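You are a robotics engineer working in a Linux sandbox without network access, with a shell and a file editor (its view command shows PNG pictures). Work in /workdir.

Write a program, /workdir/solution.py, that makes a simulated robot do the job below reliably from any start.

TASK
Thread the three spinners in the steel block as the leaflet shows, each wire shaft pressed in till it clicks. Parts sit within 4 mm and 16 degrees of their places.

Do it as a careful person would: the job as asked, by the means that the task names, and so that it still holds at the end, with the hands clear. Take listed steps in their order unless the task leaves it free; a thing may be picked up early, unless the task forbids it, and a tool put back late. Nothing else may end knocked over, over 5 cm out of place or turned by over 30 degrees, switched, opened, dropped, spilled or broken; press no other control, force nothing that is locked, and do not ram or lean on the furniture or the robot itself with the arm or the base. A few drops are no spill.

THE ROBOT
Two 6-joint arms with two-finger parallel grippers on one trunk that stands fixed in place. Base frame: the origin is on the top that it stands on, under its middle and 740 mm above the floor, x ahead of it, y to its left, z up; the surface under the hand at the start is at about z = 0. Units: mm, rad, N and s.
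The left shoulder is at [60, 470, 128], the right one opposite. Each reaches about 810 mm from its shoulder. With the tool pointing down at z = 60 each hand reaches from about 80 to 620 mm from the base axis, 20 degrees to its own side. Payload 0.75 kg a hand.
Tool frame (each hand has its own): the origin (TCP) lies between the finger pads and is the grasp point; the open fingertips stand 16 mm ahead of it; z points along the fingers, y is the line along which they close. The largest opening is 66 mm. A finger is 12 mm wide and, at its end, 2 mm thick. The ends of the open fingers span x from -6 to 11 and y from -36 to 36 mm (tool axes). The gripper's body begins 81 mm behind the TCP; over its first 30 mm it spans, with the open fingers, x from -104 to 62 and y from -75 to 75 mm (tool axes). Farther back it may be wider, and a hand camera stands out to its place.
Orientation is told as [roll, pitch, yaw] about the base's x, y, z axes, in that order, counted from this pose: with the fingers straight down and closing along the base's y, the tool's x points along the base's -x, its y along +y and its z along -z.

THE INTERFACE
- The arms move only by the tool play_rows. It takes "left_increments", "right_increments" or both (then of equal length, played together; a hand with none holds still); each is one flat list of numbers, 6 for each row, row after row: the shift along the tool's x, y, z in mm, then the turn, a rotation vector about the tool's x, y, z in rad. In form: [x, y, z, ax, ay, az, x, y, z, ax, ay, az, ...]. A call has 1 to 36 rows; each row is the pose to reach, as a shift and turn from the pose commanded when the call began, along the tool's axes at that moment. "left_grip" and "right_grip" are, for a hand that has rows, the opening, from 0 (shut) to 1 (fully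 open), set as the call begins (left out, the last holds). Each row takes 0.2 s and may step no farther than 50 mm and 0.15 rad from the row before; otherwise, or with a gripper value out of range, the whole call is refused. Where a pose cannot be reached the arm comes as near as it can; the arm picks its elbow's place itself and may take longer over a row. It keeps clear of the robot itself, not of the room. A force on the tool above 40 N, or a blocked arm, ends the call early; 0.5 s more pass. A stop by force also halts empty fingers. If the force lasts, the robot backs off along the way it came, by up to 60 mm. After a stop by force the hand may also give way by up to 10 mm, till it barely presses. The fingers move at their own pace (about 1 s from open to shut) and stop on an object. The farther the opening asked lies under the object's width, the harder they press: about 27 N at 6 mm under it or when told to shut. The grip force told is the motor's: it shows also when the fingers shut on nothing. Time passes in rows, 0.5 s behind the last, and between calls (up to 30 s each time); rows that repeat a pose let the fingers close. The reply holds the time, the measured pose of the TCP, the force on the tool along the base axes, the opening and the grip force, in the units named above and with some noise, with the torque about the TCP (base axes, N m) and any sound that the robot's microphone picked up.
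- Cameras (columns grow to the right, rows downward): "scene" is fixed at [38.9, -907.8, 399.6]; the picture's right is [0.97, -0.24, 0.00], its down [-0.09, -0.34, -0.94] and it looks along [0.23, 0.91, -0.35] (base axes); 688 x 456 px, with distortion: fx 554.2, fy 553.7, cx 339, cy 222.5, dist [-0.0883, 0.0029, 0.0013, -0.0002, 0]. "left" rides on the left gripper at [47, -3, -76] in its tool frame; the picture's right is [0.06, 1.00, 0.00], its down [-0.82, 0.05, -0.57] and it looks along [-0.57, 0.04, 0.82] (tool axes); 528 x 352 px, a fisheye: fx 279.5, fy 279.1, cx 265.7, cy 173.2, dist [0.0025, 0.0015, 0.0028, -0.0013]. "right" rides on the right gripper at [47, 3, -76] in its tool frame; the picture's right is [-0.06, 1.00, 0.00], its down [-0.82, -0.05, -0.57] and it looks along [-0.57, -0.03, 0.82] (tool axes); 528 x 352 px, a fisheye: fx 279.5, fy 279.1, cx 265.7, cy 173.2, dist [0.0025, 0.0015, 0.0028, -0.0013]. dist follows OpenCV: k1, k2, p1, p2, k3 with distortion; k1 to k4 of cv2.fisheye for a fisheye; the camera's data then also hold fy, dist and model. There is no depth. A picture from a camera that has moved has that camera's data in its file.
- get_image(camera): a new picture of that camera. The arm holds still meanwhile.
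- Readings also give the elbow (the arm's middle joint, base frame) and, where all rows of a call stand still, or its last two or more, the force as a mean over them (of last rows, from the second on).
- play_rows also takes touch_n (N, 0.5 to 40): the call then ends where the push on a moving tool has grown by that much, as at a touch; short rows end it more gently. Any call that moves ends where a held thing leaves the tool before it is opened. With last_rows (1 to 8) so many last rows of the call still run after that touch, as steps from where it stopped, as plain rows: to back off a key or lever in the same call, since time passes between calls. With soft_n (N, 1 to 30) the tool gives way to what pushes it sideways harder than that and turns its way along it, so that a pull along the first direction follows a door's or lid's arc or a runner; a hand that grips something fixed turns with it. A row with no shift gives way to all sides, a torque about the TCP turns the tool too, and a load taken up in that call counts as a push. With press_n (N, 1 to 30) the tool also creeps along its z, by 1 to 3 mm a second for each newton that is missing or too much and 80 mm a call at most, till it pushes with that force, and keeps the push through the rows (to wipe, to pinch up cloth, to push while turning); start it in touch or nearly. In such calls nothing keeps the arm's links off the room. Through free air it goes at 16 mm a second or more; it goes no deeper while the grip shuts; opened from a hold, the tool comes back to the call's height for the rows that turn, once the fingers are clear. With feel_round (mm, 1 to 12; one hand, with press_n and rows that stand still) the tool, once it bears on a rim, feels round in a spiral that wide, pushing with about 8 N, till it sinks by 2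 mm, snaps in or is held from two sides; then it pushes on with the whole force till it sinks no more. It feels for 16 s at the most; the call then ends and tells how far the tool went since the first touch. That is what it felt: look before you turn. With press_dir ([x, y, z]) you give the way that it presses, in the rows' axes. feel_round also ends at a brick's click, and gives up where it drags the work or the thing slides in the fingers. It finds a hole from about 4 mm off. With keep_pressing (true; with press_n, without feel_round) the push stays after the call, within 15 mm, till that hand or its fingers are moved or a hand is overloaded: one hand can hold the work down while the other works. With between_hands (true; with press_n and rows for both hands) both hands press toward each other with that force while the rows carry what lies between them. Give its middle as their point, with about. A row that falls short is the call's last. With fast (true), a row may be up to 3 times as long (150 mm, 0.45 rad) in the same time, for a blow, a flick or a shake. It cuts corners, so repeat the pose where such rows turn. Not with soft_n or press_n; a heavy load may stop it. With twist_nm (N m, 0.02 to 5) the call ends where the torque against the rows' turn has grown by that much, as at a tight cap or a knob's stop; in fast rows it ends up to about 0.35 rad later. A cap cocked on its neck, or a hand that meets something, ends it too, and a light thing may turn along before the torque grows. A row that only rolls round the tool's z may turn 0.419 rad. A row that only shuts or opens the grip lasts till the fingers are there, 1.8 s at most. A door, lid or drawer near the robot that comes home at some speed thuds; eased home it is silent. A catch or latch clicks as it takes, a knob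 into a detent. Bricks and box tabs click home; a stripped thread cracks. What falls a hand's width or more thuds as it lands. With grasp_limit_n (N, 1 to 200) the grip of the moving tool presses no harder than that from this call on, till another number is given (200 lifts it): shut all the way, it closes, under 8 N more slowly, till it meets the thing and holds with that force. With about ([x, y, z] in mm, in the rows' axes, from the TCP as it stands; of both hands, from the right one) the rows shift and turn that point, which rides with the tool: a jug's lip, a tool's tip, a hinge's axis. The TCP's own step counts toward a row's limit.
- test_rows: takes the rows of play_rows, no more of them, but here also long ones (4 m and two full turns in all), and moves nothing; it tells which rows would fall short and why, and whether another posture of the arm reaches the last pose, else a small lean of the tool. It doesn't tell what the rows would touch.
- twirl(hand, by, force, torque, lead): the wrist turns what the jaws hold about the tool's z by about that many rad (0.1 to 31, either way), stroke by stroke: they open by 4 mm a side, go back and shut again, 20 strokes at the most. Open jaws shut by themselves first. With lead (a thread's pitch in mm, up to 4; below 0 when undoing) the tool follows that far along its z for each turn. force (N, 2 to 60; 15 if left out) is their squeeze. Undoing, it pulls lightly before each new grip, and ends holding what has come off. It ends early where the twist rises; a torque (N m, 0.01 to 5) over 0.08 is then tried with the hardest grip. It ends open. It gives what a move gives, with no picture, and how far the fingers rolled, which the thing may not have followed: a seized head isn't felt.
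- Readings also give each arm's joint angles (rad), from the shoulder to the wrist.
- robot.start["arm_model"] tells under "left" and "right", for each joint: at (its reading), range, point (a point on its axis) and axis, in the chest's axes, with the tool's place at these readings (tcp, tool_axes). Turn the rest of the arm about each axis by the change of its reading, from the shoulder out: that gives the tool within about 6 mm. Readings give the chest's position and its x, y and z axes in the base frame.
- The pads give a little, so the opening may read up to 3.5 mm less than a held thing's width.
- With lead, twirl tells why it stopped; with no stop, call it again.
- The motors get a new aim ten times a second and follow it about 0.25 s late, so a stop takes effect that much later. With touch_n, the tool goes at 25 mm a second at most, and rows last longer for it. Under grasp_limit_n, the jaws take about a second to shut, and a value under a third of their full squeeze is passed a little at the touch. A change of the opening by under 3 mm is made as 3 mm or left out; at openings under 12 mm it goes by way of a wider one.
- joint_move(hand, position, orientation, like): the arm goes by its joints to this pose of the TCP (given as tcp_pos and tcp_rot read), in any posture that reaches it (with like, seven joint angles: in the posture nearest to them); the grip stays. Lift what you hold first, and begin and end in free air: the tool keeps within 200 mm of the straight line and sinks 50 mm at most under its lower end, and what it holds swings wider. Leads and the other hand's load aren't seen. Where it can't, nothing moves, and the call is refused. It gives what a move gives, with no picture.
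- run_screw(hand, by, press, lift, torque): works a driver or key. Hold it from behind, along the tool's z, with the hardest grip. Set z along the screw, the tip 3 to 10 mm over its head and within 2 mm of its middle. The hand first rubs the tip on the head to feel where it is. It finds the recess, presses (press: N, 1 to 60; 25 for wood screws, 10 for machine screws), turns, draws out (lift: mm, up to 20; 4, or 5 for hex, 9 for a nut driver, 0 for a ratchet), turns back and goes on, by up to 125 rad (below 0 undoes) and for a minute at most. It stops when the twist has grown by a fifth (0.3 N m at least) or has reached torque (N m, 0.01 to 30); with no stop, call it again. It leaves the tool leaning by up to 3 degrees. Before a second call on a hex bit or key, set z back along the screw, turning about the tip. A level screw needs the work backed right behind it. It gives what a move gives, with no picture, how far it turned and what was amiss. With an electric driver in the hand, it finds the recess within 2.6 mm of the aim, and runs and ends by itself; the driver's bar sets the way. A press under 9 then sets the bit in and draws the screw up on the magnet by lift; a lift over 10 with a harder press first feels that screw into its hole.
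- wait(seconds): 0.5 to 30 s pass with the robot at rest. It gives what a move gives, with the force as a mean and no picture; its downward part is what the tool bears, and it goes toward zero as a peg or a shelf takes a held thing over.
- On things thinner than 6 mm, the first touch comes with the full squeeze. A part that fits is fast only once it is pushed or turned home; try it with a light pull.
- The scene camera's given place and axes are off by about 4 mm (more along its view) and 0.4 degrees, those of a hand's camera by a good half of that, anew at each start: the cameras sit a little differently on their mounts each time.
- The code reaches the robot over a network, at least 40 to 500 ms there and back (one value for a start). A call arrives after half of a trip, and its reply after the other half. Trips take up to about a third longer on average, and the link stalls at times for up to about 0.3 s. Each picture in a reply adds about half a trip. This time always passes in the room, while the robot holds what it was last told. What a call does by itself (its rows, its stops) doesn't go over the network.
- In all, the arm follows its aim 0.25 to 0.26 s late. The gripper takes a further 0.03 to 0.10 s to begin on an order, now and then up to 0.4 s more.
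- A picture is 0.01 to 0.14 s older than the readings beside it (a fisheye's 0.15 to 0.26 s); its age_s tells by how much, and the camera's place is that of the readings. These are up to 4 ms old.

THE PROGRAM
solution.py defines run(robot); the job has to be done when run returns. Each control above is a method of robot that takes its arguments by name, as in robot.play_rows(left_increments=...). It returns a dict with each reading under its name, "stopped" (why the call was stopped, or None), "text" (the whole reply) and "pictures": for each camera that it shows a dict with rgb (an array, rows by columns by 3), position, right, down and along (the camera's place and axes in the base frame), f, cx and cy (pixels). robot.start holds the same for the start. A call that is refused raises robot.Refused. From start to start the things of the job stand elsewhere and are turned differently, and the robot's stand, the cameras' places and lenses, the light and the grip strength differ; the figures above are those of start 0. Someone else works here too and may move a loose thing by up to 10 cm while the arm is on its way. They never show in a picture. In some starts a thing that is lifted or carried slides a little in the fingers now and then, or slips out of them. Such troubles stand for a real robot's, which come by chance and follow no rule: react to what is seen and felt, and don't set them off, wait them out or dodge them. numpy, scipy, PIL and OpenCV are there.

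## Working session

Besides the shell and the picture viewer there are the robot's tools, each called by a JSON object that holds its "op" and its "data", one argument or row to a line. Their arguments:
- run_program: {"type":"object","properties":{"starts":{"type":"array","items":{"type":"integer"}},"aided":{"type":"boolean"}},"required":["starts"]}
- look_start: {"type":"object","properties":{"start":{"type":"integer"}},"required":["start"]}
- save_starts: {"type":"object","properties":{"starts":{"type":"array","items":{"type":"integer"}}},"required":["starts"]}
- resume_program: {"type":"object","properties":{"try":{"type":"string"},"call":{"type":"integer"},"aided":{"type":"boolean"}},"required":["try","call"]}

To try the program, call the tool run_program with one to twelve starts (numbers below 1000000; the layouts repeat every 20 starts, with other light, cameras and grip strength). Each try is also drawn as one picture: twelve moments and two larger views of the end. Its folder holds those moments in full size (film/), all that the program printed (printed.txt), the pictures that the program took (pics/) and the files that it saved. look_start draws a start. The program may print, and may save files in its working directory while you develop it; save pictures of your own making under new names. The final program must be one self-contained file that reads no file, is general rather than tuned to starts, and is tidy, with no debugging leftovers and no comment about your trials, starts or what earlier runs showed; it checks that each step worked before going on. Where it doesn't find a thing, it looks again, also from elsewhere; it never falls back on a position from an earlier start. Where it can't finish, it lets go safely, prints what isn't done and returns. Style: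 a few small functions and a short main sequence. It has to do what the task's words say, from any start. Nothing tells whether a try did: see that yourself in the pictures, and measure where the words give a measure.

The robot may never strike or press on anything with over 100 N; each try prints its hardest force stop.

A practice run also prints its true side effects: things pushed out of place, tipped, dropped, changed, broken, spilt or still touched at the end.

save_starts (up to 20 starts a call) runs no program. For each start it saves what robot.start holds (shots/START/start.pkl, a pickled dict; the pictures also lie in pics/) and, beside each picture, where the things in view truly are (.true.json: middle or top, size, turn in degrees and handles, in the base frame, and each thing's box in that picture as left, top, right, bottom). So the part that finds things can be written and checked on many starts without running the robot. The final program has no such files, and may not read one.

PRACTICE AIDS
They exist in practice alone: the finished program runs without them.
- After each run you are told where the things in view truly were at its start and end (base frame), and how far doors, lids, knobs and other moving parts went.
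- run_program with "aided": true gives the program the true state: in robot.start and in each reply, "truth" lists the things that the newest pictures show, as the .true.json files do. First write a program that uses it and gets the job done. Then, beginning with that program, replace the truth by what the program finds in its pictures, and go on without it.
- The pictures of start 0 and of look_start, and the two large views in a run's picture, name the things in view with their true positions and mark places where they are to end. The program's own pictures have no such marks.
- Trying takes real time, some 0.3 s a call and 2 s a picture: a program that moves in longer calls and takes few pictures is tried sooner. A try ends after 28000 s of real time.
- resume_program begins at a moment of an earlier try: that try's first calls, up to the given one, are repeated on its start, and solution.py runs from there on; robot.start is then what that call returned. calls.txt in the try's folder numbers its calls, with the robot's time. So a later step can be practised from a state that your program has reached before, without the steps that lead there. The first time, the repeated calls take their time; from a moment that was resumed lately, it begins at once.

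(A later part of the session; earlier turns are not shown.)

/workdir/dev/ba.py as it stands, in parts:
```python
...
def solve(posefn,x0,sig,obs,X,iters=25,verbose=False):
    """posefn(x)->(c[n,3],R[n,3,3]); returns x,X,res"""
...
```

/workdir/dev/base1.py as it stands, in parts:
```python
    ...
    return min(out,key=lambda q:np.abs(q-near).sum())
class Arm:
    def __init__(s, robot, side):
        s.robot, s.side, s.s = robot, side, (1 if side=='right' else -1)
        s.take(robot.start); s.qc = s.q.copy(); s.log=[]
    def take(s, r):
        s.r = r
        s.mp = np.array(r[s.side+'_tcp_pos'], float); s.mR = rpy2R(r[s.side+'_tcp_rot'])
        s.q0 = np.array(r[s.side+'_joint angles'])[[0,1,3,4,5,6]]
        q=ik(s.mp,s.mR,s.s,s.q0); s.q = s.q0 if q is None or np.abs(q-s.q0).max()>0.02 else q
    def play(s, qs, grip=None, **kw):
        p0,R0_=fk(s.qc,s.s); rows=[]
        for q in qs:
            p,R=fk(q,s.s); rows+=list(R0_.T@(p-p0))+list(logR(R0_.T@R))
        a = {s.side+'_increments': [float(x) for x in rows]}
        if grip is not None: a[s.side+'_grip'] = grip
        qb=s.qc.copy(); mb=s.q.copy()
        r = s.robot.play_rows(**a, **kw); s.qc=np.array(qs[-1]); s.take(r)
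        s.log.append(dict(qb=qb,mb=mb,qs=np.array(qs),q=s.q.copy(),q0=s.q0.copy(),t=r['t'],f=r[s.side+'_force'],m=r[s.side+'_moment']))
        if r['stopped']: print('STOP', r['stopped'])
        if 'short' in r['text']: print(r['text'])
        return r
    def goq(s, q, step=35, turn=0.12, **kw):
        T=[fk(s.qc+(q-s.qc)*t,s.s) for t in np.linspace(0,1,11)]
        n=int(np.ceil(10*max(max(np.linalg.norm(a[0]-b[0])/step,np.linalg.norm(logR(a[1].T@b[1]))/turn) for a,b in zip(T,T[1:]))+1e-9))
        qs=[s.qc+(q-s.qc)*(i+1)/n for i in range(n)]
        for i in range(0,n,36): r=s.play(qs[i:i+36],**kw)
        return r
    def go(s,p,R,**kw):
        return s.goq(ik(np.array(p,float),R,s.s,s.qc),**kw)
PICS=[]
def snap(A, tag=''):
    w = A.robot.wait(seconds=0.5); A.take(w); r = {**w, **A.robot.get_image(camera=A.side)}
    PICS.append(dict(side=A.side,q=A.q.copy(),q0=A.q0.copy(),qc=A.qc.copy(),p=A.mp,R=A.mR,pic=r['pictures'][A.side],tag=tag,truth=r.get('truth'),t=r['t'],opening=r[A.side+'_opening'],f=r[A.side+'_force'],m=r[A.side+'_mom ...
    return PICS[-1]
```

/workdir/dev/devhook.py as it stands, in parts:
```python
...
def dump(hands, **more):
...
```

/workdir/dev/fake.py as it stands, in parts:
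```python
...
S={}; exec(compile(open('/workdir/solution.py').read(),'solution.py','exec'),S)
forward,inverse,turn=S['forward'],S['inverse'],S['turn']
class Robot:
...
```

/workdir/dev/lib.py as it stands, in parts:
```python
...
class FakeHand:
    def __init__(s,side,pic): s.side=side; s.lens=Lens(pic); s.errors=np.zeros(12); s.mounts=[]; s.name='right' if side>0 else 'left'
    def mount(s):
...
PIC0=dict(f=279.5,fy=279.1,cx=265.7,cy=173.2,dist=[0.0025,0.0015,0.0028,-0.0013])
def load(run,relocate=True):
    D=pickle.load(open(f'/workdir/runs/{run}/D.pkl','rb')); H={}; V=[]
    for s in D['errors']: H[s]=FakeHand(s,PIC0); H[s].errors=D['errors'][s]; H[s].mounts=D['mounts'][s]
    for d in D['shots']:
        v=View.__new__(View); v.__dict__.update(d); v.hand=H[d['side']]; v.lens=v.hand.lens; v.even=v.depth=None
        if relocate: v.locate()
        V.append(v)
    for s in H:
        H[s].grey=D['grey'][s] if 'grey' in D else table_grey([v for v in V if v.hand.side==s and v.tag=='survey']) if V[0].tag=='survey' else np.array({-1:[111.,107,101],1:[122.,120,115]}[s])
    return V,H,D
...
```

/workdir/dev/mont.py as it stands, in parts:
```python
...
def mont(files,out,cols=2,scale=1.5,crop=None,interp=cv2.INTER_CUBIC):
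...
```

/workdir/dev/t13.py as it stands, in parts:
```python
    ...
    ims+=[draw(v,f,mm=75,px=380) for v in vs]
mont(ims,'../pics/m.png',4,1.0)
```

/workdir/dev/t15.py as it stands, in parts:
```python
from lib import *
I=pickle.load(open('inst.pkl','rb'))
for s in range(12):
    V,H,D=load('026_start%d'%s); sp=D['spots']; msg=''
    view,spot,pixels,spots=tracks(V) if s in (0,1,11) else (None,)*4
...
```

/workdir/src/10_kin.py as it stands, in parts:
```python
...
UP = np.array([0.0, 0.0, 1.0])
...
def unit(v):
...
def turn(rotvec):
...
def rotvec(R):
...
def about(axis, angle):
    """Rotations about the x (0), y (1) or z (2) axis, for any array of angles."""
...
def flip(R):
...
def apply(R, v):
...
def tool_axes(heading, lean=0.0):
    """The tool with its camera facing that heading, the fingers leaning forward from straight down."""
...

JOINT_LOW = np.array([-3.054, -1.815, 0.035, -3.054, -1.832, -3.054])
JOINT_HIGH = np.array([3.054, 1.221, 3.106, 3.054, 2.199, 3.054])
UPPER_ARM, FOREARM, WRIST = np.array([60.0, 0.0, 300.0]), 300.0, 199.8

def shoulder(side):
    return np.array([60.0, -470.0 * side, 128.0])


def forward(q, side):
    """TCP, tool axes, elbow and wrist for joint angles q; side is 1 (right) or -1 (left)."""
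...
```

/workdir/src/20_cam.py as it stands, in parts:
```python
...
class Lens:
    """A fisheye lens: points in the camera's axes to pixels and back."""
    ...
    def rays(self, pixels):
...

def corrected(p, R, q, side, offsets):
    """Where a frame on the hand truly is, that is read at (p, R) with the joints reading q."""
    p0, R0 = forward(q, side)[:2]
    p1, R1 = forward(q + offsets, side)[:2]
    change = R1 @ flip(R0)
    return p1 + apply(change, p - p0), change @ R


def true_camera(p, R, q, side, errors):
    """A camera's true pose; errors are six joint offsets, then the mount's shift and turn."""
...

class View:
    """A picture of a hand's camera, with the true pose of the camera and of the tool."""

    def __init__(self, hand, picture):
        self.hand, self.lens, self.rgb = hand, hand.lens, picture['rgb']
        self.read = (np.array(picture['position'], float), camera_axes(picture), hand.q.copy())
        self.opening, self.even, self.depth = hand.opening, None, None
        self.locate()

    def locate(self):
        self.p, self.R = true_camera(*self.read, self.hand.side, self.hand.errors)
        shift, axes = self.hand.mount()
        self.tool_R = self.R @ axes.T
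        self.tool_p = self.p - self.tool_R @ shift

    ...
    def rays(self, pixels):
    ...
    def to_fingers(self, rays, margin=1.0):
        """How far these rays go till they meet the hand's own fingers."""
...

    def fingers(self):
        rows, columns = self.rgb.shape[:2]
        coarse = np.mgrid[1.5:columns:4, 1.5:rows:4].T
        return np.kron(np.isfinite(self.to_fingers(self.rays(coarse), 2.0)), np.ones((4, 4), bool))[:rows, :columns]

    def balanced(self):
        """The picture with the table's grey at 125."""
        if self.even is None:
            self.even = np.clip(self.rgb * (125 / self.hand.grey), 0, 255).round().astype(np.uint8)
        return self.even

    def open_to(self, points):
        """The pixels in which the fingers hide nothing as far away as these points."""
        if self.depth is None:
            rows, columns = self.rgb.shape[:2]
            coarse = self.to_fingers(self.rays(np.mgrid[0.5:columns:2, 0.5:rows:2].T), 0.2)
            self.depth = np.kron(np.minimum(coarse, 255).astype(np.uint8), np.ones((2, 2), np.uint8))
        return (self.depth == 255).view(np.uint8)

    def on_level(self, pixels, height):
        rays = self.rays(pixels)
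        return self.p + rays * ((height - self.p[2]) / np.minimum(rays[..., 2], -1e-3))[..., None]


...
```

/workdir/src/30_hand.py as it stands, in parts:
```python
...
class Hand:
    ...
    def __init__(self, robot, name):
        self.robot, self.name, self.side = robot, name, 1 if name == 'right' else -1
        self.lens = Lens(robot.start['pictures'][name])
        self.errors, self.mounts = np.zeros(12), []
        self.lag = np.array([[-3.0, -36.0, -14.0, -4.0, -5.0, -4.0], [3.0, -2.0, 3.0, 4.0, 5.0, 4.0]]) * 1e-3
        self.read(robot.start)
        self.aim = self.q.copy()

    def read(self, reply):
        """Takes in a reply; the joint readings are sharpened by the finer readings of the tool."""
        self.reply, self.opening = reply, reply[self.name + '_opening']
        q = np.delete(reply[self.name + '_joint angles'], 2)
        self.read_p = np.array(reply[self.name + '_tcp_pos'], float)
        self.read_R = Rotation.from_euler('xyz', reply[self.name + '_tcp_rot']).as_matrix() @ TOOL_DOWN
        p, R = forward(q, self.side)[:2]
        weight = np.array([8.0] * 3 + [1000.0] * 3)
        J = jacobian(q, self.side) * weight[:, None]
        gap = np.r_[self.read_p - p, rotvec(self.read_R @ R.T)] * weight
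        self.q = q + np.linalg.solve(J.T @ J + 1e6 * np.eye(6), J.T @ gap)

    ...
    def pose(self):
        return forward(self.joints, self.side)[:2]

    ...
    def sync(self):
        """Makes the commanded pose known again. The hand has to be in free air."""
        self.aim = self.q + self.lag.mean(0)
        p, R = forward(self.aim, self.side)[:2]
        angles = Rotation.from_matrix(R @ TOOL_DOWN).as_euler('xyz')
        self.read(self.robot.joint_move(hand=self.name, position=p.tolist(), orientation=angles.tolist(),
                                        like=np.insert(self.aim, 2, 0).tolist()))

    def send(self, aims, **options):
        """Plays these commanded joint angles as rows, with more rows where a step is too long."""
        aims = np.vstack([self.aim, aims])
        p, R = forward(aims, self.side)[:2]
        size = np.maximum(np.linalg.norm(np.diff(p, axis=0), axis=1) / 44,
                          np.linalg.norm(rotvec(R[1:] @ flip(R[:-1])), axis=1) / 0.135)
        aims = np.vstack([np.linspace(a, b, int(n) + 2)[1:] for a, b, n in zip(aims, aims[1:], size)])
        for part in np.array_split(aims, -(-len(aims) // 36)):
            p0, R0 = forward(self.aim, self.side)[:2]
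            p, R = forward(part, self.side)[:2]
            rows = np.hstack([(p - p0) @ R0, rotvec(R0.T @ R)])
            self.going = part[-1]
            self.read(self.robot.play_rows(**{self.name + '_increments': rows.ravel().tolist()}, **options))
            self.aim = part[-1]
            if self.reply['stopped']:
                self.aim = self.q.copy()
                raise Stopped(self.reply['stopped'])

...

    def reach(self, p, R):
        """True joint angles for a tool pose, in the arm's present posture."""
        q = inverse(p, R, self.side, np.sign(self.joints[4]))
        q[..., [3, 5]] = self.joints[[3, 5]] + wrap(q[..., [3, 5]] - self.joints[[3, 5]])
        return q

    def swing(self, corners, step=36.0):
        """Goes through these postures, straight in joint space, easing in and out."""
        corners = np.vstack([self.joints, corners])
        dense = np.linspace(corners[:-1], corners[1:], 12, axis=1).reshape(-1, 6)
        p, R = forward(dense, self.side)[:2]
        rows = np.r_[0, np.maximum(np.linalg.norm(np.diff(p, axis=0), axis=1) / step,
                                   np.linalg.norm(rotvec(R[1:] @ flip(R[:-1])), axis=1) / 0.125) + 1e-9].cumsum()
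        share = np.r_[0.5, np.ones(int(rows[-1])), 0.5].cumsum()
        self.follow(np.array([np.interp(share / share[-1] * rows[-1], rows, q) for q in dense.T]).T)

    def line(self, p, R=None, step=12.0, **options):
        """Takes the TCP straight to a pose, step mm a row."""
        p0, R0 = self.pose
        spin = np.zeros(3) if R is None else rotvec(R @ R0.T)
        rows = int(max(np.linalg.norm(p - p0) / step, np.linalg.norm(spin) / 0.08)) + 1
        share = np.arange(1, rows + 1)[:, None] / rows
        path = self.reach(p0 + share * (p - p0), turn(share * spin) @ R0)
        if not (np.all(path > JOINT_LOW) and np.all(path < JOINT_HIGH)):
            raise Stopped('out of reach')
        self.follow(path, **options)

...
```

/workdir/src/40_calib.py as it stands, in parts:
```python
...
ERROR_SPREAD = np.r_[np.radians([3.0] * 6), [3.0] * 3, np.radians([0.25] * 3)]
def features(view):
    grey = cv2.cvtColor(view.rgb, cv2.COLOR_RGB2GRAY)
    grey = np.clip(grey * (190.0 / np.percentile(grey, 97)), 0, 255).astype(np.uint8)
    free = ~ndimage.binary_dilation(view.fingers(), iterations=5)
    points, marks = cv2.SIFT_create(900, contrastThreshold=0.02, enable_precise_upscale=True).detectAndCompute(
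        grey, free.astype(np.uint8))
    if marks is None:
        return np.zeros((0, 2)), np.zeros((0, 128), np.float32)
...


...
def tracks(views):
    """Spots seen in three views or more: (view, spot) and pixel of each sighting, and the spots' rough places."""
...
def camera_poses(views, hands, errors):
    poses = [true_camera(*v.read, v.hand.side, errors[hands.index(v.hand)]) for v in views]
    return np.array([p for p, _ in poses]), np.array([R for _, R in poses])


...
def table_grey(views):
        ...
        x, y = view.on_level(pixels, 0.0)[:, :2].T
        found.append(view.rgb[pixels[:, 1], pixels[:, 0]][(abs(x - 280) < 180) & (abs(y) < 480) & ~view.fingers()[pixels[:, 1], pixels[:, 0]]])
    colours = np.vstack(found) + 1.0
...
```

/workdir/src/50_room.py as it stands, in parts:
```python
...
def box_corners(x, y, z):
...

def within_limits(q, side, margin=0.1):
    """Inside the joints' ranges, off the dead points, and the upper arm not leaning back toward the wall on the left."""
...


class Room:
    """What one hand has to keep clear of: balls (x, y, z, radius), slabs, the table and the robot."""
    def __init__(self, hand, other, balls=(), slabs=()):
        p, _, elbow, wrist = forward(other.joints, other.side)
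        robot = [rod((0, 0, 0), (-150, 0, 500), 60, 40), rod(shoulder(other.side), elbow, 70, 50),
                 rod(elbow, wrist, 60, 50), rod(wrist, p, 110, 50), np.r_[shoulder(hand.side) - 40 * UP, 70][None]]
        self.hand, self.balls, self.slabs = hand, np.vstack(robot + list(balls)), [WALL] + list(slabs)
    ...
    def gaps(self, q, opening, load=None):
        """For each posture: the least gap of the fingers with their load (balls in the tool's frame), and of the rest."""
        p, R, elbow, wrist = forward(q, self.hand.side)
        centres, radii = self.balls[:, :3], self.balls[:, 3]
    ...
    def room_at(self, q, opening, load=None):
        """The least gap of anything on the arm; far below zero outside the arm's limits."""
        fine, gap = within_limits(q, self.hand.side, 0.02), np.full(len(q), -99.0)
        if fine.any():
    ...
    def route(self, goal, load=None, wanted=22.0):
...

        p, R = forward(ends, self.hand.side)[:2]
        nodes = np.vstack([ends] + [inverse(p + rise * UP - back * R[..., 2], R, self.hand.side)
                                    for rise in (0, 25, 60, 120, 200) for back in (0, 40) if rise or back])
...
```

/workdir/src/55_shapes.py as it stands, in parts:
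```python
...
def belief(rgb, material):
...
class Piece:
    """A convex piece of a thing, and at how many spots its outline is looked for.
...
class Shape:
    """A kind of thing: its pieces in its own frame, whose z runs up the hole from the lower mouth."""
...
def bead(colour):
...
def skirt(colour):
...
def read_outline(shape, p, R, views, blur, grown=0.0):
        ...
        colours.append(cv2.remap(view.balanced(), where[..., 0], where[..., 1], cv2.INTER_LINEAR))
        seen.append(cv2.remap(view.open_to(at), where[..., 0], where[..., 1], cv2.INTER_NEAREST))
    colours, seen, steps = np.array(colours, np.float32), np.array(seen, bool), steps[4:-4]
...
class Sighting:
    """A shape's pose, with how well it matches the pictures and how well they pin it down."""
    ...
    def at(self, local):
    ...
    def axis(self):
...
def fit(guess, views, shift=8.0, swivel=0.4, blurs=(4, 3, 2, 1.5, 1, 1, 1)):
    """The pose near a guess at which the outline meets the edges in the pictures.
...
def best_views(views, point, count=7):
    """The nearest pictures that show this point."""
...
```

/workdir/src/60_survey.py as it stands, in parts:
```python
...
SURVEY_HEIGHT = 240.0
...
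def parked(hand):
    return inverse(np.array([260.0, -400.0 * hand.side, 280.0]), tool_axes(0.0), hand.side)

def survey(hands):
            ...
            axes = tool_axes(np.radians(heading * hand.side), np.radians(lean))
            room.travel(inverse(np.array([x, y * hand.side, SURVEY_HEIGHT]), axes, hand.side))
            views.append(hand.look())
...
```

```bash
cd /workdir/dev; cat > t16.py <<'E'
from lib import *
I=pickle.load(open('inst.pkl','rb')); out={}
for s in range(12):
    V,H,D=load('026_start%d'%s); view,spot,pixels,spots=tracks(V); C=[]
    for o in I:
        if o[0]!=s or o[1]=='blade' or o[5]<.4 or o[6]['tilt']!=0: continue
        sh={'bead':lambda:bead(o[2]),'skirt':lambda:skirt(o[2]),'weight':lambda:WEIGHT}[o[1]](); f=Sighting(sh,o[3],np.eye(3)); c=np.array([0,0,{'bead':6,'skirt':24,'weight':13}[o[1]]]); f.p=o[3]+o[4]@c-c
        obs=[]
        for v in best_views(V,f.middle,14):
            if np.linalg.norm(v.p-f.middle)>480: continue
            g=fit(f,[v],shift=3,swivel=1e-4,blurs=(2,1.5,1,1,1))
            if g.match>.3: obs.append((V.index(v),v.pixels(g.at(c))))
        C.append((np.array(o[6]['centre']),f.at(c),obs))
    log=D['log']; ways=[]
    for v in V:
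        L=[l for l in log if l['side']==v.hand.side]; i=[k for k,l in enumerate(L) if np.allclose(l['q'],v.read[2])][0]; ways.append(np.sign(L[i]['q']-L[i-1]['q']))
    out[s]=dict(read=[v.read for v in V],side=[v.hand.side for v in V],view=view,spot=spot,pixels=pixels,spots=spots,C=C,errors=D['errors'],ways=ways)
pickle.dump(out,open('ba12.pkl','wb'))
E
python3 t16.py; cat > t17.py <<'E'
from lib import *
A=pickle.load(open('ba12.pkl','rb')); lens=Lens(PIC0)
def poses(d,x):
    P=np.array([r[0] for r in d['read']]); R=np.array([r[1] for r in d['read']]); q=np.array([r[2] for r in d['read']]); sd=np.array(d['side']); w=np.array(d['ways'])
    for k,s in enumerate((-1,1)):
        m=sd==s; e=x[k]; p0,R0,el,wr=forward(q[m],s); rad=np.c_[np.cos(s*q[m,0]),np.sin(s*q[m,0]),0*q[m,0]]
        off=e[:6]+e[12:18]*w[m]; h=lambda a:(a*rad).sum(1)
        com=wr+.5*(p0-wr)
        off[:,1]+=e[18]*(h(com-shoulder(s))*.7+h(el-shoulder(s))*.3)/300; off[:,2]+=e[19]*h(com-el)/300
        ax=(about(2,s*q[m,0])@about(1,q[m,1]+q[m,2])@about(2,s*q[m,3])); tq=np.cross(com-wr,-UP)/100
        off[:,3]+=e[20]*s*(tq*ax[:,:,2]).sum(1); off[:,4]+=e[21]*(tq*ax[:,:,1]).sum(1)
        p,Rr=corrected(P[m],R[m],q[m],s,off); p=p+Rr@e[6:9]; Rr=Rr@turn(e[9:12])
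        p=p+e[28]*unit(el-shoulder(s))+e[29]*unit(wr-el)
        T=turn(np.r_[e[25:27],0]); P[m]=(p-shoulder(s))@T.T+shoulder(s)+e[22:25]; R[m]=T@Rr
    return P,R
G={'none':[], 'way':range(12,18),'sag':range(18,22),'base':range(22,27),'focal':[27],'link':[28,29]}
SP=np.r_[ERROR_SPREAD,[.005]*6,[.01]*4,[4]*3,[.01]*2,.01,2,2]
def ba(d,free,ctrl,sig=.3):
    x=np.zeros((2,30)); x[0,:12]=d['errors'][-1]; x[1,:12]=d['errors'][1]; idx=np.array([k*30+i for k in (0,1) for i in list(range(12))+list(free)])
    view,spot,pixels,spots=list(d['view']),list(d['spot']),list(d['pixels']),list(d['spots']); pw=[np.zeros(3)]*len(spots); pm=list(spots); n0=len(spots); no=len(view)
    for T,X,obs in d['C']:
        if len(obs)<3: continue
        for i,u in obs: view.append(i); spot.append(len(spots)); pixels.append(u)
        spots.append(X); pm.append(T); pw.append(np.array(ctrl)); 
    view,spot,pixels,spots,pw,pm=map(np.array,(view,spot,pixels,spots,pw,pm)); sd=(np.array(d['side'])[view]>0).astype(int); sp=np.tile(SP,2)[idx]
    wt=np.where(np.arange(len(view))<no,1/sig,1/.25)
    def proj(x,spots):
        P,R=poses(d,x); return (lens.pixels(apply(flip(R[view]),spots[spot]-P[view]))-lens.centre)*(1+x[sd,27:28])+lens.centre
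    for it in range(10):
        u=proj(x,spots); r=pixels-u; size=np.linalg.norm(r,axis=1); w=(wt/np.sqrt(1+(size/max(.4,10*.4**it))**2))[:,None,None]
        Aa=np.stack([(proj(x+1e-6*np.eye(60)[i].reshape(2,30),spots)-u)/1e-6 for i in idx],-1)*w; B=np.stack([(proj(x,spots+1e-3*e)-u)/1e-3 for e in np.eye(3)],-1)*w; rr=r[...,None]*w
        sums=sparse.csr_matrix((np.ones(len(spot)),(spot,np.arange(len(spot)))))
        BB,BA,Br=((sums@(flip(B)@M).reshape(len(spot),-1)).reshape(len(spots),3,-1) for M in (B,Aa,rr))
        BB=np.linalg.inv(BB+(pw+1e-4)[:,:,None]*np.eye(3)); Br=Br+(pw*(pm-spots))[...,None]
        N=(flip(Aa)@Aa).sum(0)-(flip(BA)@BB@BA).sum(0)+np.diag(sp**-2.); g=(flip(Aa)@rr).sum(0)-(flip(BA)@BB@Br).sum(0)-(x.ravel()[idx]/sp**2)[:,None]
        ch=np.linalg.solve(N,g); spots=spots+(BB@(Br-BA@ch))[...,0]; x.ravel()[idx]+=ch[:,0]
    c=np.log(1+(size/.4)**2); return x,c[:no].mean(),c[no:].mean(),(spots-pm)[n0:]
if __name__=='__main__':
  for s in (0,1,11,7):
    d=A[s]; print('start',s)
    for ctrl in ([0,0,0],[0,0,10],[10,10,10]):
        x,a,b,e=ba(d,[],ctrl); print('  ctrl',ctrl,'%.3f %.3f'%(a,b),e.mean(0),e.std(0))
    for g in G:
        if g=='none': continue
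        x,a,b,e=ba(d,G[g],[0,0,0]); print('  ',g,'%.3f %.3f'%(a,b),e.mean(0),e.std(0),(x[:,list(G[g])]/SP[list(G[g])]).ravel())
E
time python3 t17.py
```

```text
start 0
  ctrl [0, 0, 0] 1.206 0.718 [ 8.57  3.55  3.24] [ 2.22  0.56  0.84]
  ctrl [0, 0, 10] 1.227 1.103 [ 9.25  3.72  0.52] [ 2.32  0.64  0.25]
  ctrl [10, 10, 10] 1.213 5.419 [ 0.22  0.09  0.03] [ 0.09  0.07  0.03]
   way 1.158 0.676 [ 8.23  3.1   3.25] [ 2.26  0.65  0.59] [ 0.03  0.01  0.09 -0.04 -0.01 -0.13  0.23  0.12 -0.04  0.11  0.13 -0.02]
   sag 1.183 0.705 [ 8.52  3.83  4.57] [ 2.4   0.63  0.77] [ 0.07 -0.43 -0.07 -0.17 -0.21 -0.84 -0.62 -0.08]
   base 1.197 0.674 [ 8.53  3.68  3.09] [ 2.28  0.61  0.79] [ 0.01  0.08 -0.11 -0.08  0.14  0.01 -0.08  0.1   0.32 -0.13]
   focal 1.205 0.714 [ 8.62  3.53  3.19] [ 2.19  0.56  0.84] [ 0.15 -0.04]
   link 1.194 0.758 [ 8.52  3.12  3.42] [ 2.03  0.45  0.88] [ 0.31  0.11 -0.28 -0.3 ]
start 1
  ctrl [0, 0, 0] 1.485 0.599 [-5.56 -0.79  3.41] [ 3.37  0.56  1.59]
  ctrl [0, 0, 10] 1.503 1.270 [-4.78 -0.93  0.4 ] [ 3.18  0.79  0.34]
  ctrl [10, 10, 10] 1.501 3.183 [-0.39 -0.11  0.11] [ 0.3   0.17  0.24]
   way 1.418 0.578 [-5.24 -0.81  3.72] [ 3.2   0.68  1.52] [ 0.07  0.03 -0.03 -0.01  0.04 -0.05  0.15 -0.   -0.08  0.22  0.05 -0.07]
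   sag 1.451 0.644 [-5.4  -0.38  2.25] [ 3.28  0.53  1.29] [ 0.07 -0.14  0.07  0.03 -0.3   0.3   0.27  0.22]
   base 1.478 0.527 [-5.44 -0.59  3.4 ] [ 3.47  0.56  1.64] [-0.07 -0.07 -0.09  0.14 -0.38  0.07  0.07  0.09  0.07  0.38]
   focal 1.484 0.590 [-5.62 -0.81  3.49] [ 3.4   0.56  1.61] [-0.01 -0.23]
   link 1.456 0.650 [-5.59 -0.91  3.26] [ 3.31  0.56  1.57] [ 0.13 -0.07 -0.5   0.28]
start 11
  ctrl [0, 0, 0] 1.265 0.679 [ 7.28 -3.38  1.16] [ 3.14  0.69  1.11]
  ctrl [0, 0, 10] 1.267 0.900 [ 7.48 -3.34  0.25] [ 3.17  0.71  0.3 ]
  ctrl [10, 10, 10] 1.268 5.163 [ 0.27 -0.15  0.04] [ 0.08  0.08  0.04]
   way 1.209 0.750 [ 7.41 -3.31  1.42] [ 3.03  0.79  1.08] [ 0.1   0.03  0.04  0.08  0.1  -0.07  0.1   0.   -0.06  0.11 -0.03 -0.08]
   sag 1.219 0.756 [ 7.46 -3.19  2.11] [ 3.09  0.63  1.21] [-0.13  0.25  0.08 -0.25 -0.28 -1.23 -0.57  0.27]
   base 1.231 0.522 [ 7.26 -3.29  1.27] [ 2.87  0.65  0.97] [-0.02 -0.05 -0.01 -0.1   0.56  0.01  0.05  0.01  0.13 -0.57]
   focal 1.258 0.662 [ 7.3  -3.49  1.16] [ 3.21  0.69  1.11] [ 0.36 -0.19]
   link 1.259 0.659 [ 7.49 -3.29  1.13] [ 3.17  0.66  1.13] [-0.14  0.23  0.2   0.06]
start 7
  ctrl [0, 0, 0] 1.128 0.575 [ 0.95  3.21  0.06] [ 3.19  0.66  0.92]
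  ctrl [0, 0, 10] 1.128 0.672 [ 0.96  3.26 -0.  ] [ 3.19  0.67  0.48]
  ctrl [10, 10, 10] 1.139 3.520 [ 0.05  0.45 -0.02] [ 0.57  0.18  0.08]
   way 1.108 0.491 [ 1.07  2.93  0.25] [ 3.16  0.63  0.92] [ 0.04 -0.03 -0.02  0.03  0.06 -0.03  0.1   0.09 -0.06 -0.01  0.01 -0.02]
   sag 1.094 0.467 [ 0.67  3.06  1.  ] [ 3.28  0.61  1.06] [-0.06 -0.42  0.1  -0.04  0.16 -0.84 -0.35  0.07]
   base 1.091 0.412 [ 0.42  3.    0.25] [ 3.07  0.86  0.95] [ 0.04  0.46 -0.11 -0.12  0.23 -0.04 -0.46  0.11  0.38 -0.23]
   focal 1.128 0.563 [ 0.97  3.18  0.06] [ 3.17  0.66  0.92] [ 0.11 -0.11]
   link 1.101 0.464 [-0.07  2.97  0.32] [ 3.24  0.58  0.9 ] [-0.53 -0.27 -0.28 -0.72]
real	0m13.284s
user	0m12.928s
sys	0m0.129s
```

```bash
cd /workdir
python3 - <<'E'
s=open('src/10_kin.py').read()
a=s.index('def shoulder(')
s=s[:a]+'''class Arm:
    """The kinematics of the right (side 1) or left (side -1) arm."""

    def __init__(self, side):
        self.side, self.shoulder, self.axes = side, np.array([60.0, -470.0 * side, 128.0]), np.eye(3)

    def forward(self, q):
        """TCP, tool axes, elbow and wrist for joint angles q."""
        upper = self.axes @ about(2, self.side * q[..., 0]) @ about(1, q[..., 1])
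        fore = upper @ about(1, q[..., 2])
        R = fore @ about(2, self.side * q[..., 3]) @ about(1, q[..., 4]) @ about(2, self.side * q[..., 5])
        elbow = self.shoulder + upper @ UPPER_ARM
        wrist = elbow + FOREARM * fore[..., 2]
        return wrist + WRIST * R[..., 2], R, elbow, wrist

    def inverse(self, p, R):
        """Joint angles for a tool pose, with the wrist bent the way it is at the start; NaN out of reach."""
        w = (p - WRIST * R[..., 2] - self.shoulder) @ self.axes
        out, dist, upper = np.hypot(w[..., 0], w[..., 1]), np.linalg.norm(w, axis=-1), np.linalg.norm(UPPER_ARM)
        cosine = (dist ** 2 + upper ** 2 - FOREARM ** 2) / (2 * dist * upper)
        waist = np.arctan2(w[..., 1], w[..., 0])
        rise = np.arctan2(out, w[..., 2]) - np.arccos(np.where(abs(cosine) < 1, cosine, np.nan))
        lift = rise - np.arctan2(UPPER_ARM[0], UPPER_ARM[2])
        fore = np.arctan2(out - upper * np.sin(rise), w[..., 2] - upper * np.cos(rise))
        M = flip(self.axes @ about(2, waist) @ about(1, fore)) @ R
        return np.stack([self.side * waist, lift, fore - lift, self.side * np.arctan2(M[..., 1, 2], M[..., 0, 2]),
                         np.arccos(np.clip(M[..., 2, 2], -1, 1)), self.side * np.arctan2(M[..., 2, 1], -M[..., 2, 0])], -1)

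    def jacobian(self, q):
        """The TCP's shift and the tool's turn for each joint's turn."""
        p, R = self.forward(q + 1e-6 * np.vstack([np.zeros(6), np.eye(6)]))[:2]
        return np.hstack([p[1:] - p[0], rotvec(R[1:] @ R[0].T)]).T / 1e-6

    def allows(self, q, margin=0.1):
        """Inside the joints' ranges, off the dead points, and the upper arm not leaning back to the wall on the left."""
        back = -UPPER_ARM[2] * np.sin(q[..., 1])
        sideways = (back + 25) * np.sin(q[..., 0]) + 45 * np.cos(q[..., 0])
        return (np.all((q > JOINT_LOW + margin) & (q < JOINT_HIGH - margin), -1) & (back < 200)
                & ((self.side > 0) | (sideways < 114 - 60 * margin)))
'''
s=s.replace("JOINT_LOW = np.array([-3.054, -1.815, 0.035, -3.054, -1.832, -3.054])","JOINT_LOW = np.array([-3.054, -1.815, 0.25, -3.054, 0.12, -3.054])")
open('src/10_kin.py','w').write(s)

s=open('src/20_cam.py').read()
a=s.index('def corrected('); b=s.index('class View')
s=s[:a]+'''def true_camera(hand, p, R, q, errors):
    """The true pose of a camera that is read at (p, R); errors are six joint offsets, then the mount's shift and turn."""
    p0, R0 = hand.as_read.forward(q)[:2]
    p1, R1 = hand.arm.forward(q + errors[:6])[:2]
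    change = R1 @ R0.T
    return p1 + change @ (p - p0 + R @ errors[6:9]), change @ R @ turn(errors[9:])


'''+s[b:]
s=s.replace("true_camera(*self.read, self.hand.side, self.hand.errors)","true_camera(self.hand, *self.read, self.hand.errors)")
a=s.index('    def fingers(self)'); b=s.index('    def balanced')
s=s[:a]+s[b:]
a=s.index('    def open_to('); b=s.index('    def on_level')
s=s[:a]+'''    def uncovered(self):
        """One in the pixels that the fingers don't cover."""
        if self.clear is None:
            rows, columns = self.rgb.shape[:2]
            coarse = np.isinf(self.to_fingers(self.rays(np.mgrid[0.5:columns:2, 0.5:rows:2].T), 0.2))
            self.clear = np.kron(coarse, np.ones((2, 2), np.uint8))
        return self.clear

'''+s[b:]
s=s.replace("self.even, self.depth","self.even, self.clear")
open('src/20_cam.py','w').write(s)

s=open('src/30_hand.py').read()
s=s.replace("self.lens = Lens(robot.start['pictures'][name])","self.arm, self.as_read, self.lens = Arm(self.side), Arm(self.side), Lens(robot.start['pictures'][name])")
s=s.replace("self.errors, self.mounts = np.zeros(12), []","self.errors, self.mounts, self.grey = np.zeros(12), [], None")
s=s.replace("p, R = forward(q, self.side)[:2]","p, R = self.as_read.forward(q)[:2]").replace("jacobian(q, self.side)","self.as_read.jacobian(q)")
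s=s.replace("forward(self.joints, self.side)","self.arm.forward(self.joints)").replace("forward(self.aim, self.side)","self.as_read.forward(self.aim)")
s=s.replace("forward(aims, self.side)","self.as_read.forward(aims)").replace("forward(part, self.side)","self.as_read.forward(part)").replace("forward(dense, self.side)","self.arm.forward(dense)")
a=s.index('    def reach('); b=s.index('    def swing(')
s=s[:a]+s[b:]
s=s.replace("self.reach(","self.arm.inverse(").replace("if not (np.all(path > JOINT_LOW) and np.all(path < JOINT_HIGH)):","if not self.arm.allows(path, -0.02).all():")
open('src/30_hand.py','w').write(s)

s=open('src/40_calib.py').read()
s=s.replace("free = ~ndimage.binary_dilation(view.fingers(), iterations=5)","free = cv2.erode(view.uncovered(), np.ones((15, 15), np.uint8))").replace("free.astype(np.uint8))","free)")
s=s.replace("true_camera(*v.read, v.hand.side, errors","true_camera(v.hand, *v.read, errors").replace("~view.fingers()[pixels[:, 1], pixels[:, 0]]","(view.uncovered()[pixels[:, 1], pixels[:, 0]] > 0)")
open('src/40_calib.py','w').write(s)

s=open('src/50_room.py').read()
a=s.index('def within_limits('); b=s.index('class Room')
s=s[:a]+s[b:]
s=s.replace("forward(other.joints, other.side)","other.arm.forward(other.joints)").replace("shoulder(other.side)","other.arm.shoulder").replace("shoulder(hand.side)","hand.arm.shoulder")
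s=s.replace("forward(q, self.hand.side)","self.hand.arm.forward(q)").replace("within_limits(q, self.hand.side, 0.02)","self.hand.arm.allows(q, 0.02)").replace("forward(ends, self.hand.side)","self.hand.arm.forward(ends)")
s=s.replace("inverse(p + rise * UP - back * R[..., 2], R, self.hand.side)","self.hand.arm.inverse(p + rise * UP - back * R[..., 2], R)")
open('src/50_room.py','w').write(s)
s=open('src/55_shapes.py').read()
s=s.replace("view.open_to(at)","view.uncovered()")
open('src/55_shapes.py','w').write(s)
s=open('src/60_survey.py').read()
s=s.replace("inverse(np.array([260.0, -400.0 * hand.side, 280.0]), tool_axes(0.0), hand.side)","hand.arm.inverse(np.array([260.0, -400.0 * hand.side, 280.0]), tool_axes(0.0))")
s=s.replace("inverse(np.array([x, y * hand.side, SURVEY_HEIGHT]), axes, hand.side)","hand.arm.inverse(np.array([x, y * hand.side, SURVEY_HEIGHT]), axes)")
open('src/60_survey.py','w').write(s)
s=open('dev/lib.py').read()
s=s.replace("s.side=side; s.lens","s.side=side; s.arm=Arm(side); s.as_read=Arm(side); s.lens").replace("v.even=v.depth=None","v.even=v.clear=None")
s=s.replace("H[s].mounts=D['mounts'][s]\n","H[s].mounts=D['mounts'][s]; H[s].arm.__dict__.update(D.get('arms',{}).get(s,{}))\n")
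open('dev/lib.py','w').write(s)
s=open('dev/fake.py').read()
s=s.replace("forward,inverse,turn=S['forward'],S['inverse'],S['turn']","turn=S['turn']; forward=lambda q,s:S['Arm'](s).forward(q); inverse=lambda p,R,s,b:S['Arm'](s).inverse(p,R)")
open('dev/fake.py','w').write(s)
E
cat > src/62_finding.py <<'E'


# ---------------------------------------------------------------- finding things in the survey's pictures

CELL = 3.0
GROUND = np.mgrid[60:570:CELL, -560:580:CELL].transpose(1, 2, 0)


def from_above(views, height, materials):
    """For each material, a map of how much the pictures agree that it is there at this height."""
    points = np.dstack([GROUND, np.full(GROUND.shape[:2], height)])
    sums, total = np.zeros((len(materials),) + GROUND.shape[:2]), 0.3
    for view in views:
        where = view.pixels(points).astype(np.float32)
        colours = cv2.remap(view.balanced(), where[..., 0], where[..., 1], cv2.INTER_LINEAR)
        weight = cv2.remap(view.uncovered(), where[..., 0], where[..., 1], cv2.INTER_NEAREST) * np.minimum(
            (view.p[2] - height) / np.linalg.norm(points - view.p, axis=-1) + 0.1, 1) ** 4
        sums += [weight * belief(colours, m) for m in materials]
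        total = total + weight
    return dict(zip(materials, sums / total))


def pattern_pose(maps, pattern, headings):
    """Where a pattern of patches (material, x range, y range, weight) fits the maps best: position and axes."""
    grid, best = np.mgrid[-168:169:CELL, -168:169:CELL].transpose(1, 2, 0), []
    for R in about(2, np.radians(headings)):
        x, y = np.moveaxis(grid @ R[:2, :2], -1, 0)
        kernels = {material: 0 for material, *_ in pattern}
        for material, xs, ys, weight in pattern:
            patch = (x > xs[0]) & (x < xs[1]) & (y > ys[0]) & (y < ys[1])
            kernels[material] += patch * weight / patch.sum()
        score = sum(cv2.filter2D(maps[m], -1, k, borderType=cv2.BORDER_CONSTANT) for m, k in kernels.items())
        best.append((score.max(), np.r_[GROUND.reshape(-1, 2)[score.argmax()], 0], R))
    return max(best, key=lambda b: b[0])[1:]


def flat(x, y, z):
    return box_corners(x, y, (z,))


STRIPS = {'purple': -95.0, 'green': 0.0, 'orange': 95.0}
BOARD = Shape('board', 'wooden', [Piece(box_corners((-110, 110), (-100, 100), (0, 12)), 'wood', 160)])
BLOCK = Shape('block', 'steel', [Piece(box_corners((-130, 130), (-30, 30), (0, 22)), 'steel', 100, 0.5)])


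def find_board(views, wood, side):
    own = {'wood': wood * (GROUND[..., 1] * side < 0)}
    pattern = [('wood', (-110, 110), (-100, 100), 2.4), ('wood', (-122, 122), (-112, 112), -2.0)]
    guess = Sighting(BOARD, *pattern_pose(own, pattern, np.arange(-44, 45, 4)))
    return fit(guess, best_views(views, guess.middle, 12), swivel=0.05)


def find_block(views):
    pattern = [(colour, (x - 28 - rim, x + 28 + rim), (-29 - rim, -19 + rim), weight)
               for colour, x in STRIPS.items() for rim, weight in ((0, 1.0), (9, -1.0))]
    guess = Sighting(BLOCK, *pattern_pose(from_above(views, 22.0, list(STRIPS)), pattern, np.arange(0, 360, 4)))
    return fit(guess, best_views(views, guess.middle, 12), swivel=0.05)
E
cd dev; cat > t18.py <<'E'
from lib import *
out={}
for s in range(12):
    V,H,D=load('026_start%d'%s); t=time.time(); wood=from_above(V,12.,['wood'])['wood']
    F=[find_board(V,wood,-1),find_board(V,wood,1),find_block(V)]; T=[x for x in D['truth'] if 'block' in x['name']][0]
    print(s,'%.1fs'%(time.time()-t),*['%s %.1f tilt%s m%.2f |'%(f.p.round(1),np.degrees(np.arctan2(f.R[1,0],f.R[0,0])),np.degrees(f.axis[:2]),f.match) for f in F],T['yaw'])
    out[s]=[(f.p,f.R) for f in F]
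    for k,f in enumerate(F):
        for z in ((12,32,50,70),(12,26,56,84),(22,))[k]:
            G=f.at(np.dstack([np.mgrid[140:-140:-.7,140:-140:-.7].transpose(1,2,0),np.full((400,400),z)])); a=0;w=1e-3
            for v in best_views(V,f.middle,8):
                u=v.pixels(G).astype(np.float32); m=cv2.remap(v.uncovered(),u[...,0],u[...,1],0)[...,None]; a=a+cv2.remap(v.balanced(),u[...,0],u[...,1],cv2.INTER_CUBIC)*1.*m; w=w+m
            out.setdefault((k,z),[]).append(a/w)
ims=[]
for k in out:
    if isinstance(k,tuple): im=np.clip((np.median(out[k],0)[...,::-1]-40)*1.4,0,255).astype(np.uint8).copy(); cv2.putText(im,str(k),(2,12),0,.5,(0,255,255)); ims.append(im)
mont(ims,'../pics/m.png',4,1.0); pickle.dump({s:out[s] for s in range(12)},open('fix.pkl','wb'))
E
python3 t18.py
```

```text
0 1.6s [ 348.   254.5    4.9] 1.9 tilt[-0.39 -0.22] m0.53 | [ 315.1 -323.9    4.6] 18.2 tilt[-0.09 -1.1 ] m0.59 | [ 316.1   71.7    3.6] 5.5 tilt[ 3.79 -7.71] m0.19 | 4.0
1 1.7s [ 353.8  257.7    4.2] -8.8 tilt[-0.48 -0.16] m0.52 | [ 297.1 -305.5    5.4] 21.7 tilt[-0.64 -0.35] m0.56 | [337.2 -20.3  13.1] -66.7 tilt[ 13.9    5.56] m0.25 | -66.0
2 1.6s [ 302.1  303.9    1.6] -1.5 tilt[-0.81 -0.17] m0.57 | [ 221.9 -267.7    2.4] 9.7 tilt[-0.55 -0.11] m0.54 | [ 321.7   45.9    0.2] -23.7 tilt[-0.21  1.12] m0.25 | -23.0
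3 1.6s [ 323.8  266.9    1.7] 1.6 tilt[-0.13 -0.42] m0.57 | [ 284.3 -248.2    2.5] 4.4 tilt[-0.18 -0.41] m0.66 | [295.8  -6.5   6.5] -134.6 tilt[ 4.37 -6.24] m0.23 | -135.0
4 1.6s [ 346.8  254.2    2. ] -3.5 tilt[-0.65 -0.6 ] m0.53 | [ 256.4 -294.7    2.1] 7.8 tilt[-0.12 -0.95] m0.58 | [315.7 -52.   -0.1] 139.4 tilt[ 11.01  12.7 ] m0.20 | 140.0
5 1.6s [ 305.9  298.3    1.8] -0.9 tilt[-0.65 -0.33] m0.55 | [ 248.6 -241.4    1.3] 26.7 tilt[ 0.17 -0.82] m0.57 | [ 240.7  110.5    5.2] 166.0 tilt[-4.02 -5.9 ] m0.19 | 164.0
6 1.7s [ 308.2  305.2    4.2] -0.3 tilt[-1.13  0.06] m0.51 | [ 222.3 -229.9    2.2] 2.9 tilt[-0.58 -0.9 ] m0.62 | [251.  -12.5   1.4] 176.2 tilt[-0.58  5.56] m0.23 | 176.0
7 1.7s [ 362.8  308.3    1. ] -2.7 tilt[-0.23 -0.04] m0.52 | [ 294.  -221.     1.4] -26.0 tilt[-0.26 -0.38] m0.65 | [ 309.9   52.4    1.8] -164.1 tilt[ 0.55 -1.58] m0.22 | -165.0
8 1.6s [ 293.5  244.2    3.3] 3.9 tilt[-0.84 -0.84] m0.55 | [ 224.4 -267.7    2.9] 22.8 tilt[ 0.13 -0.82] m0.64 | [ 315.8   54.4   10.6] 12.7 tilt[  4.19 -17.95] m0.27 | 13.0
9 1.7s [ 334.9  229.7    1.4] 7.0 tilt[ 0.01 -0.67] m0.53 | [ 309.2 -312.3    1.7] -5.3 tilt[ 0.21 -0.59] m0.61 | [330.4 -10.2  -1.2] 166.3 tilt[ 2.47  9.17] m0.18 | 166.0
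10 1.5s [ 364.9  299.2    0.4] 1.0 tilt[-0.45  0.28] m0.51 | [ 340.9 -226.6    0.5] 2.6 tilt[ 0.13 -0.49] m0.59 | [ 391.2   43.2    3.5] 73.8 tilt[26.68 -7.38] m0.28 | 74.0
11 1.5s [ 316.   251.3    4.7] -0.7 tilt[-1.07 -0.58] m0.57 | [ 329.7 -272.     1.5] -1.7 tilt[ 0.12 -1.  ] m0.62 | [265.8 -56.7   8.3] -155.3 tilt[  5.14 -14.98] m0.28 | -155.0
```

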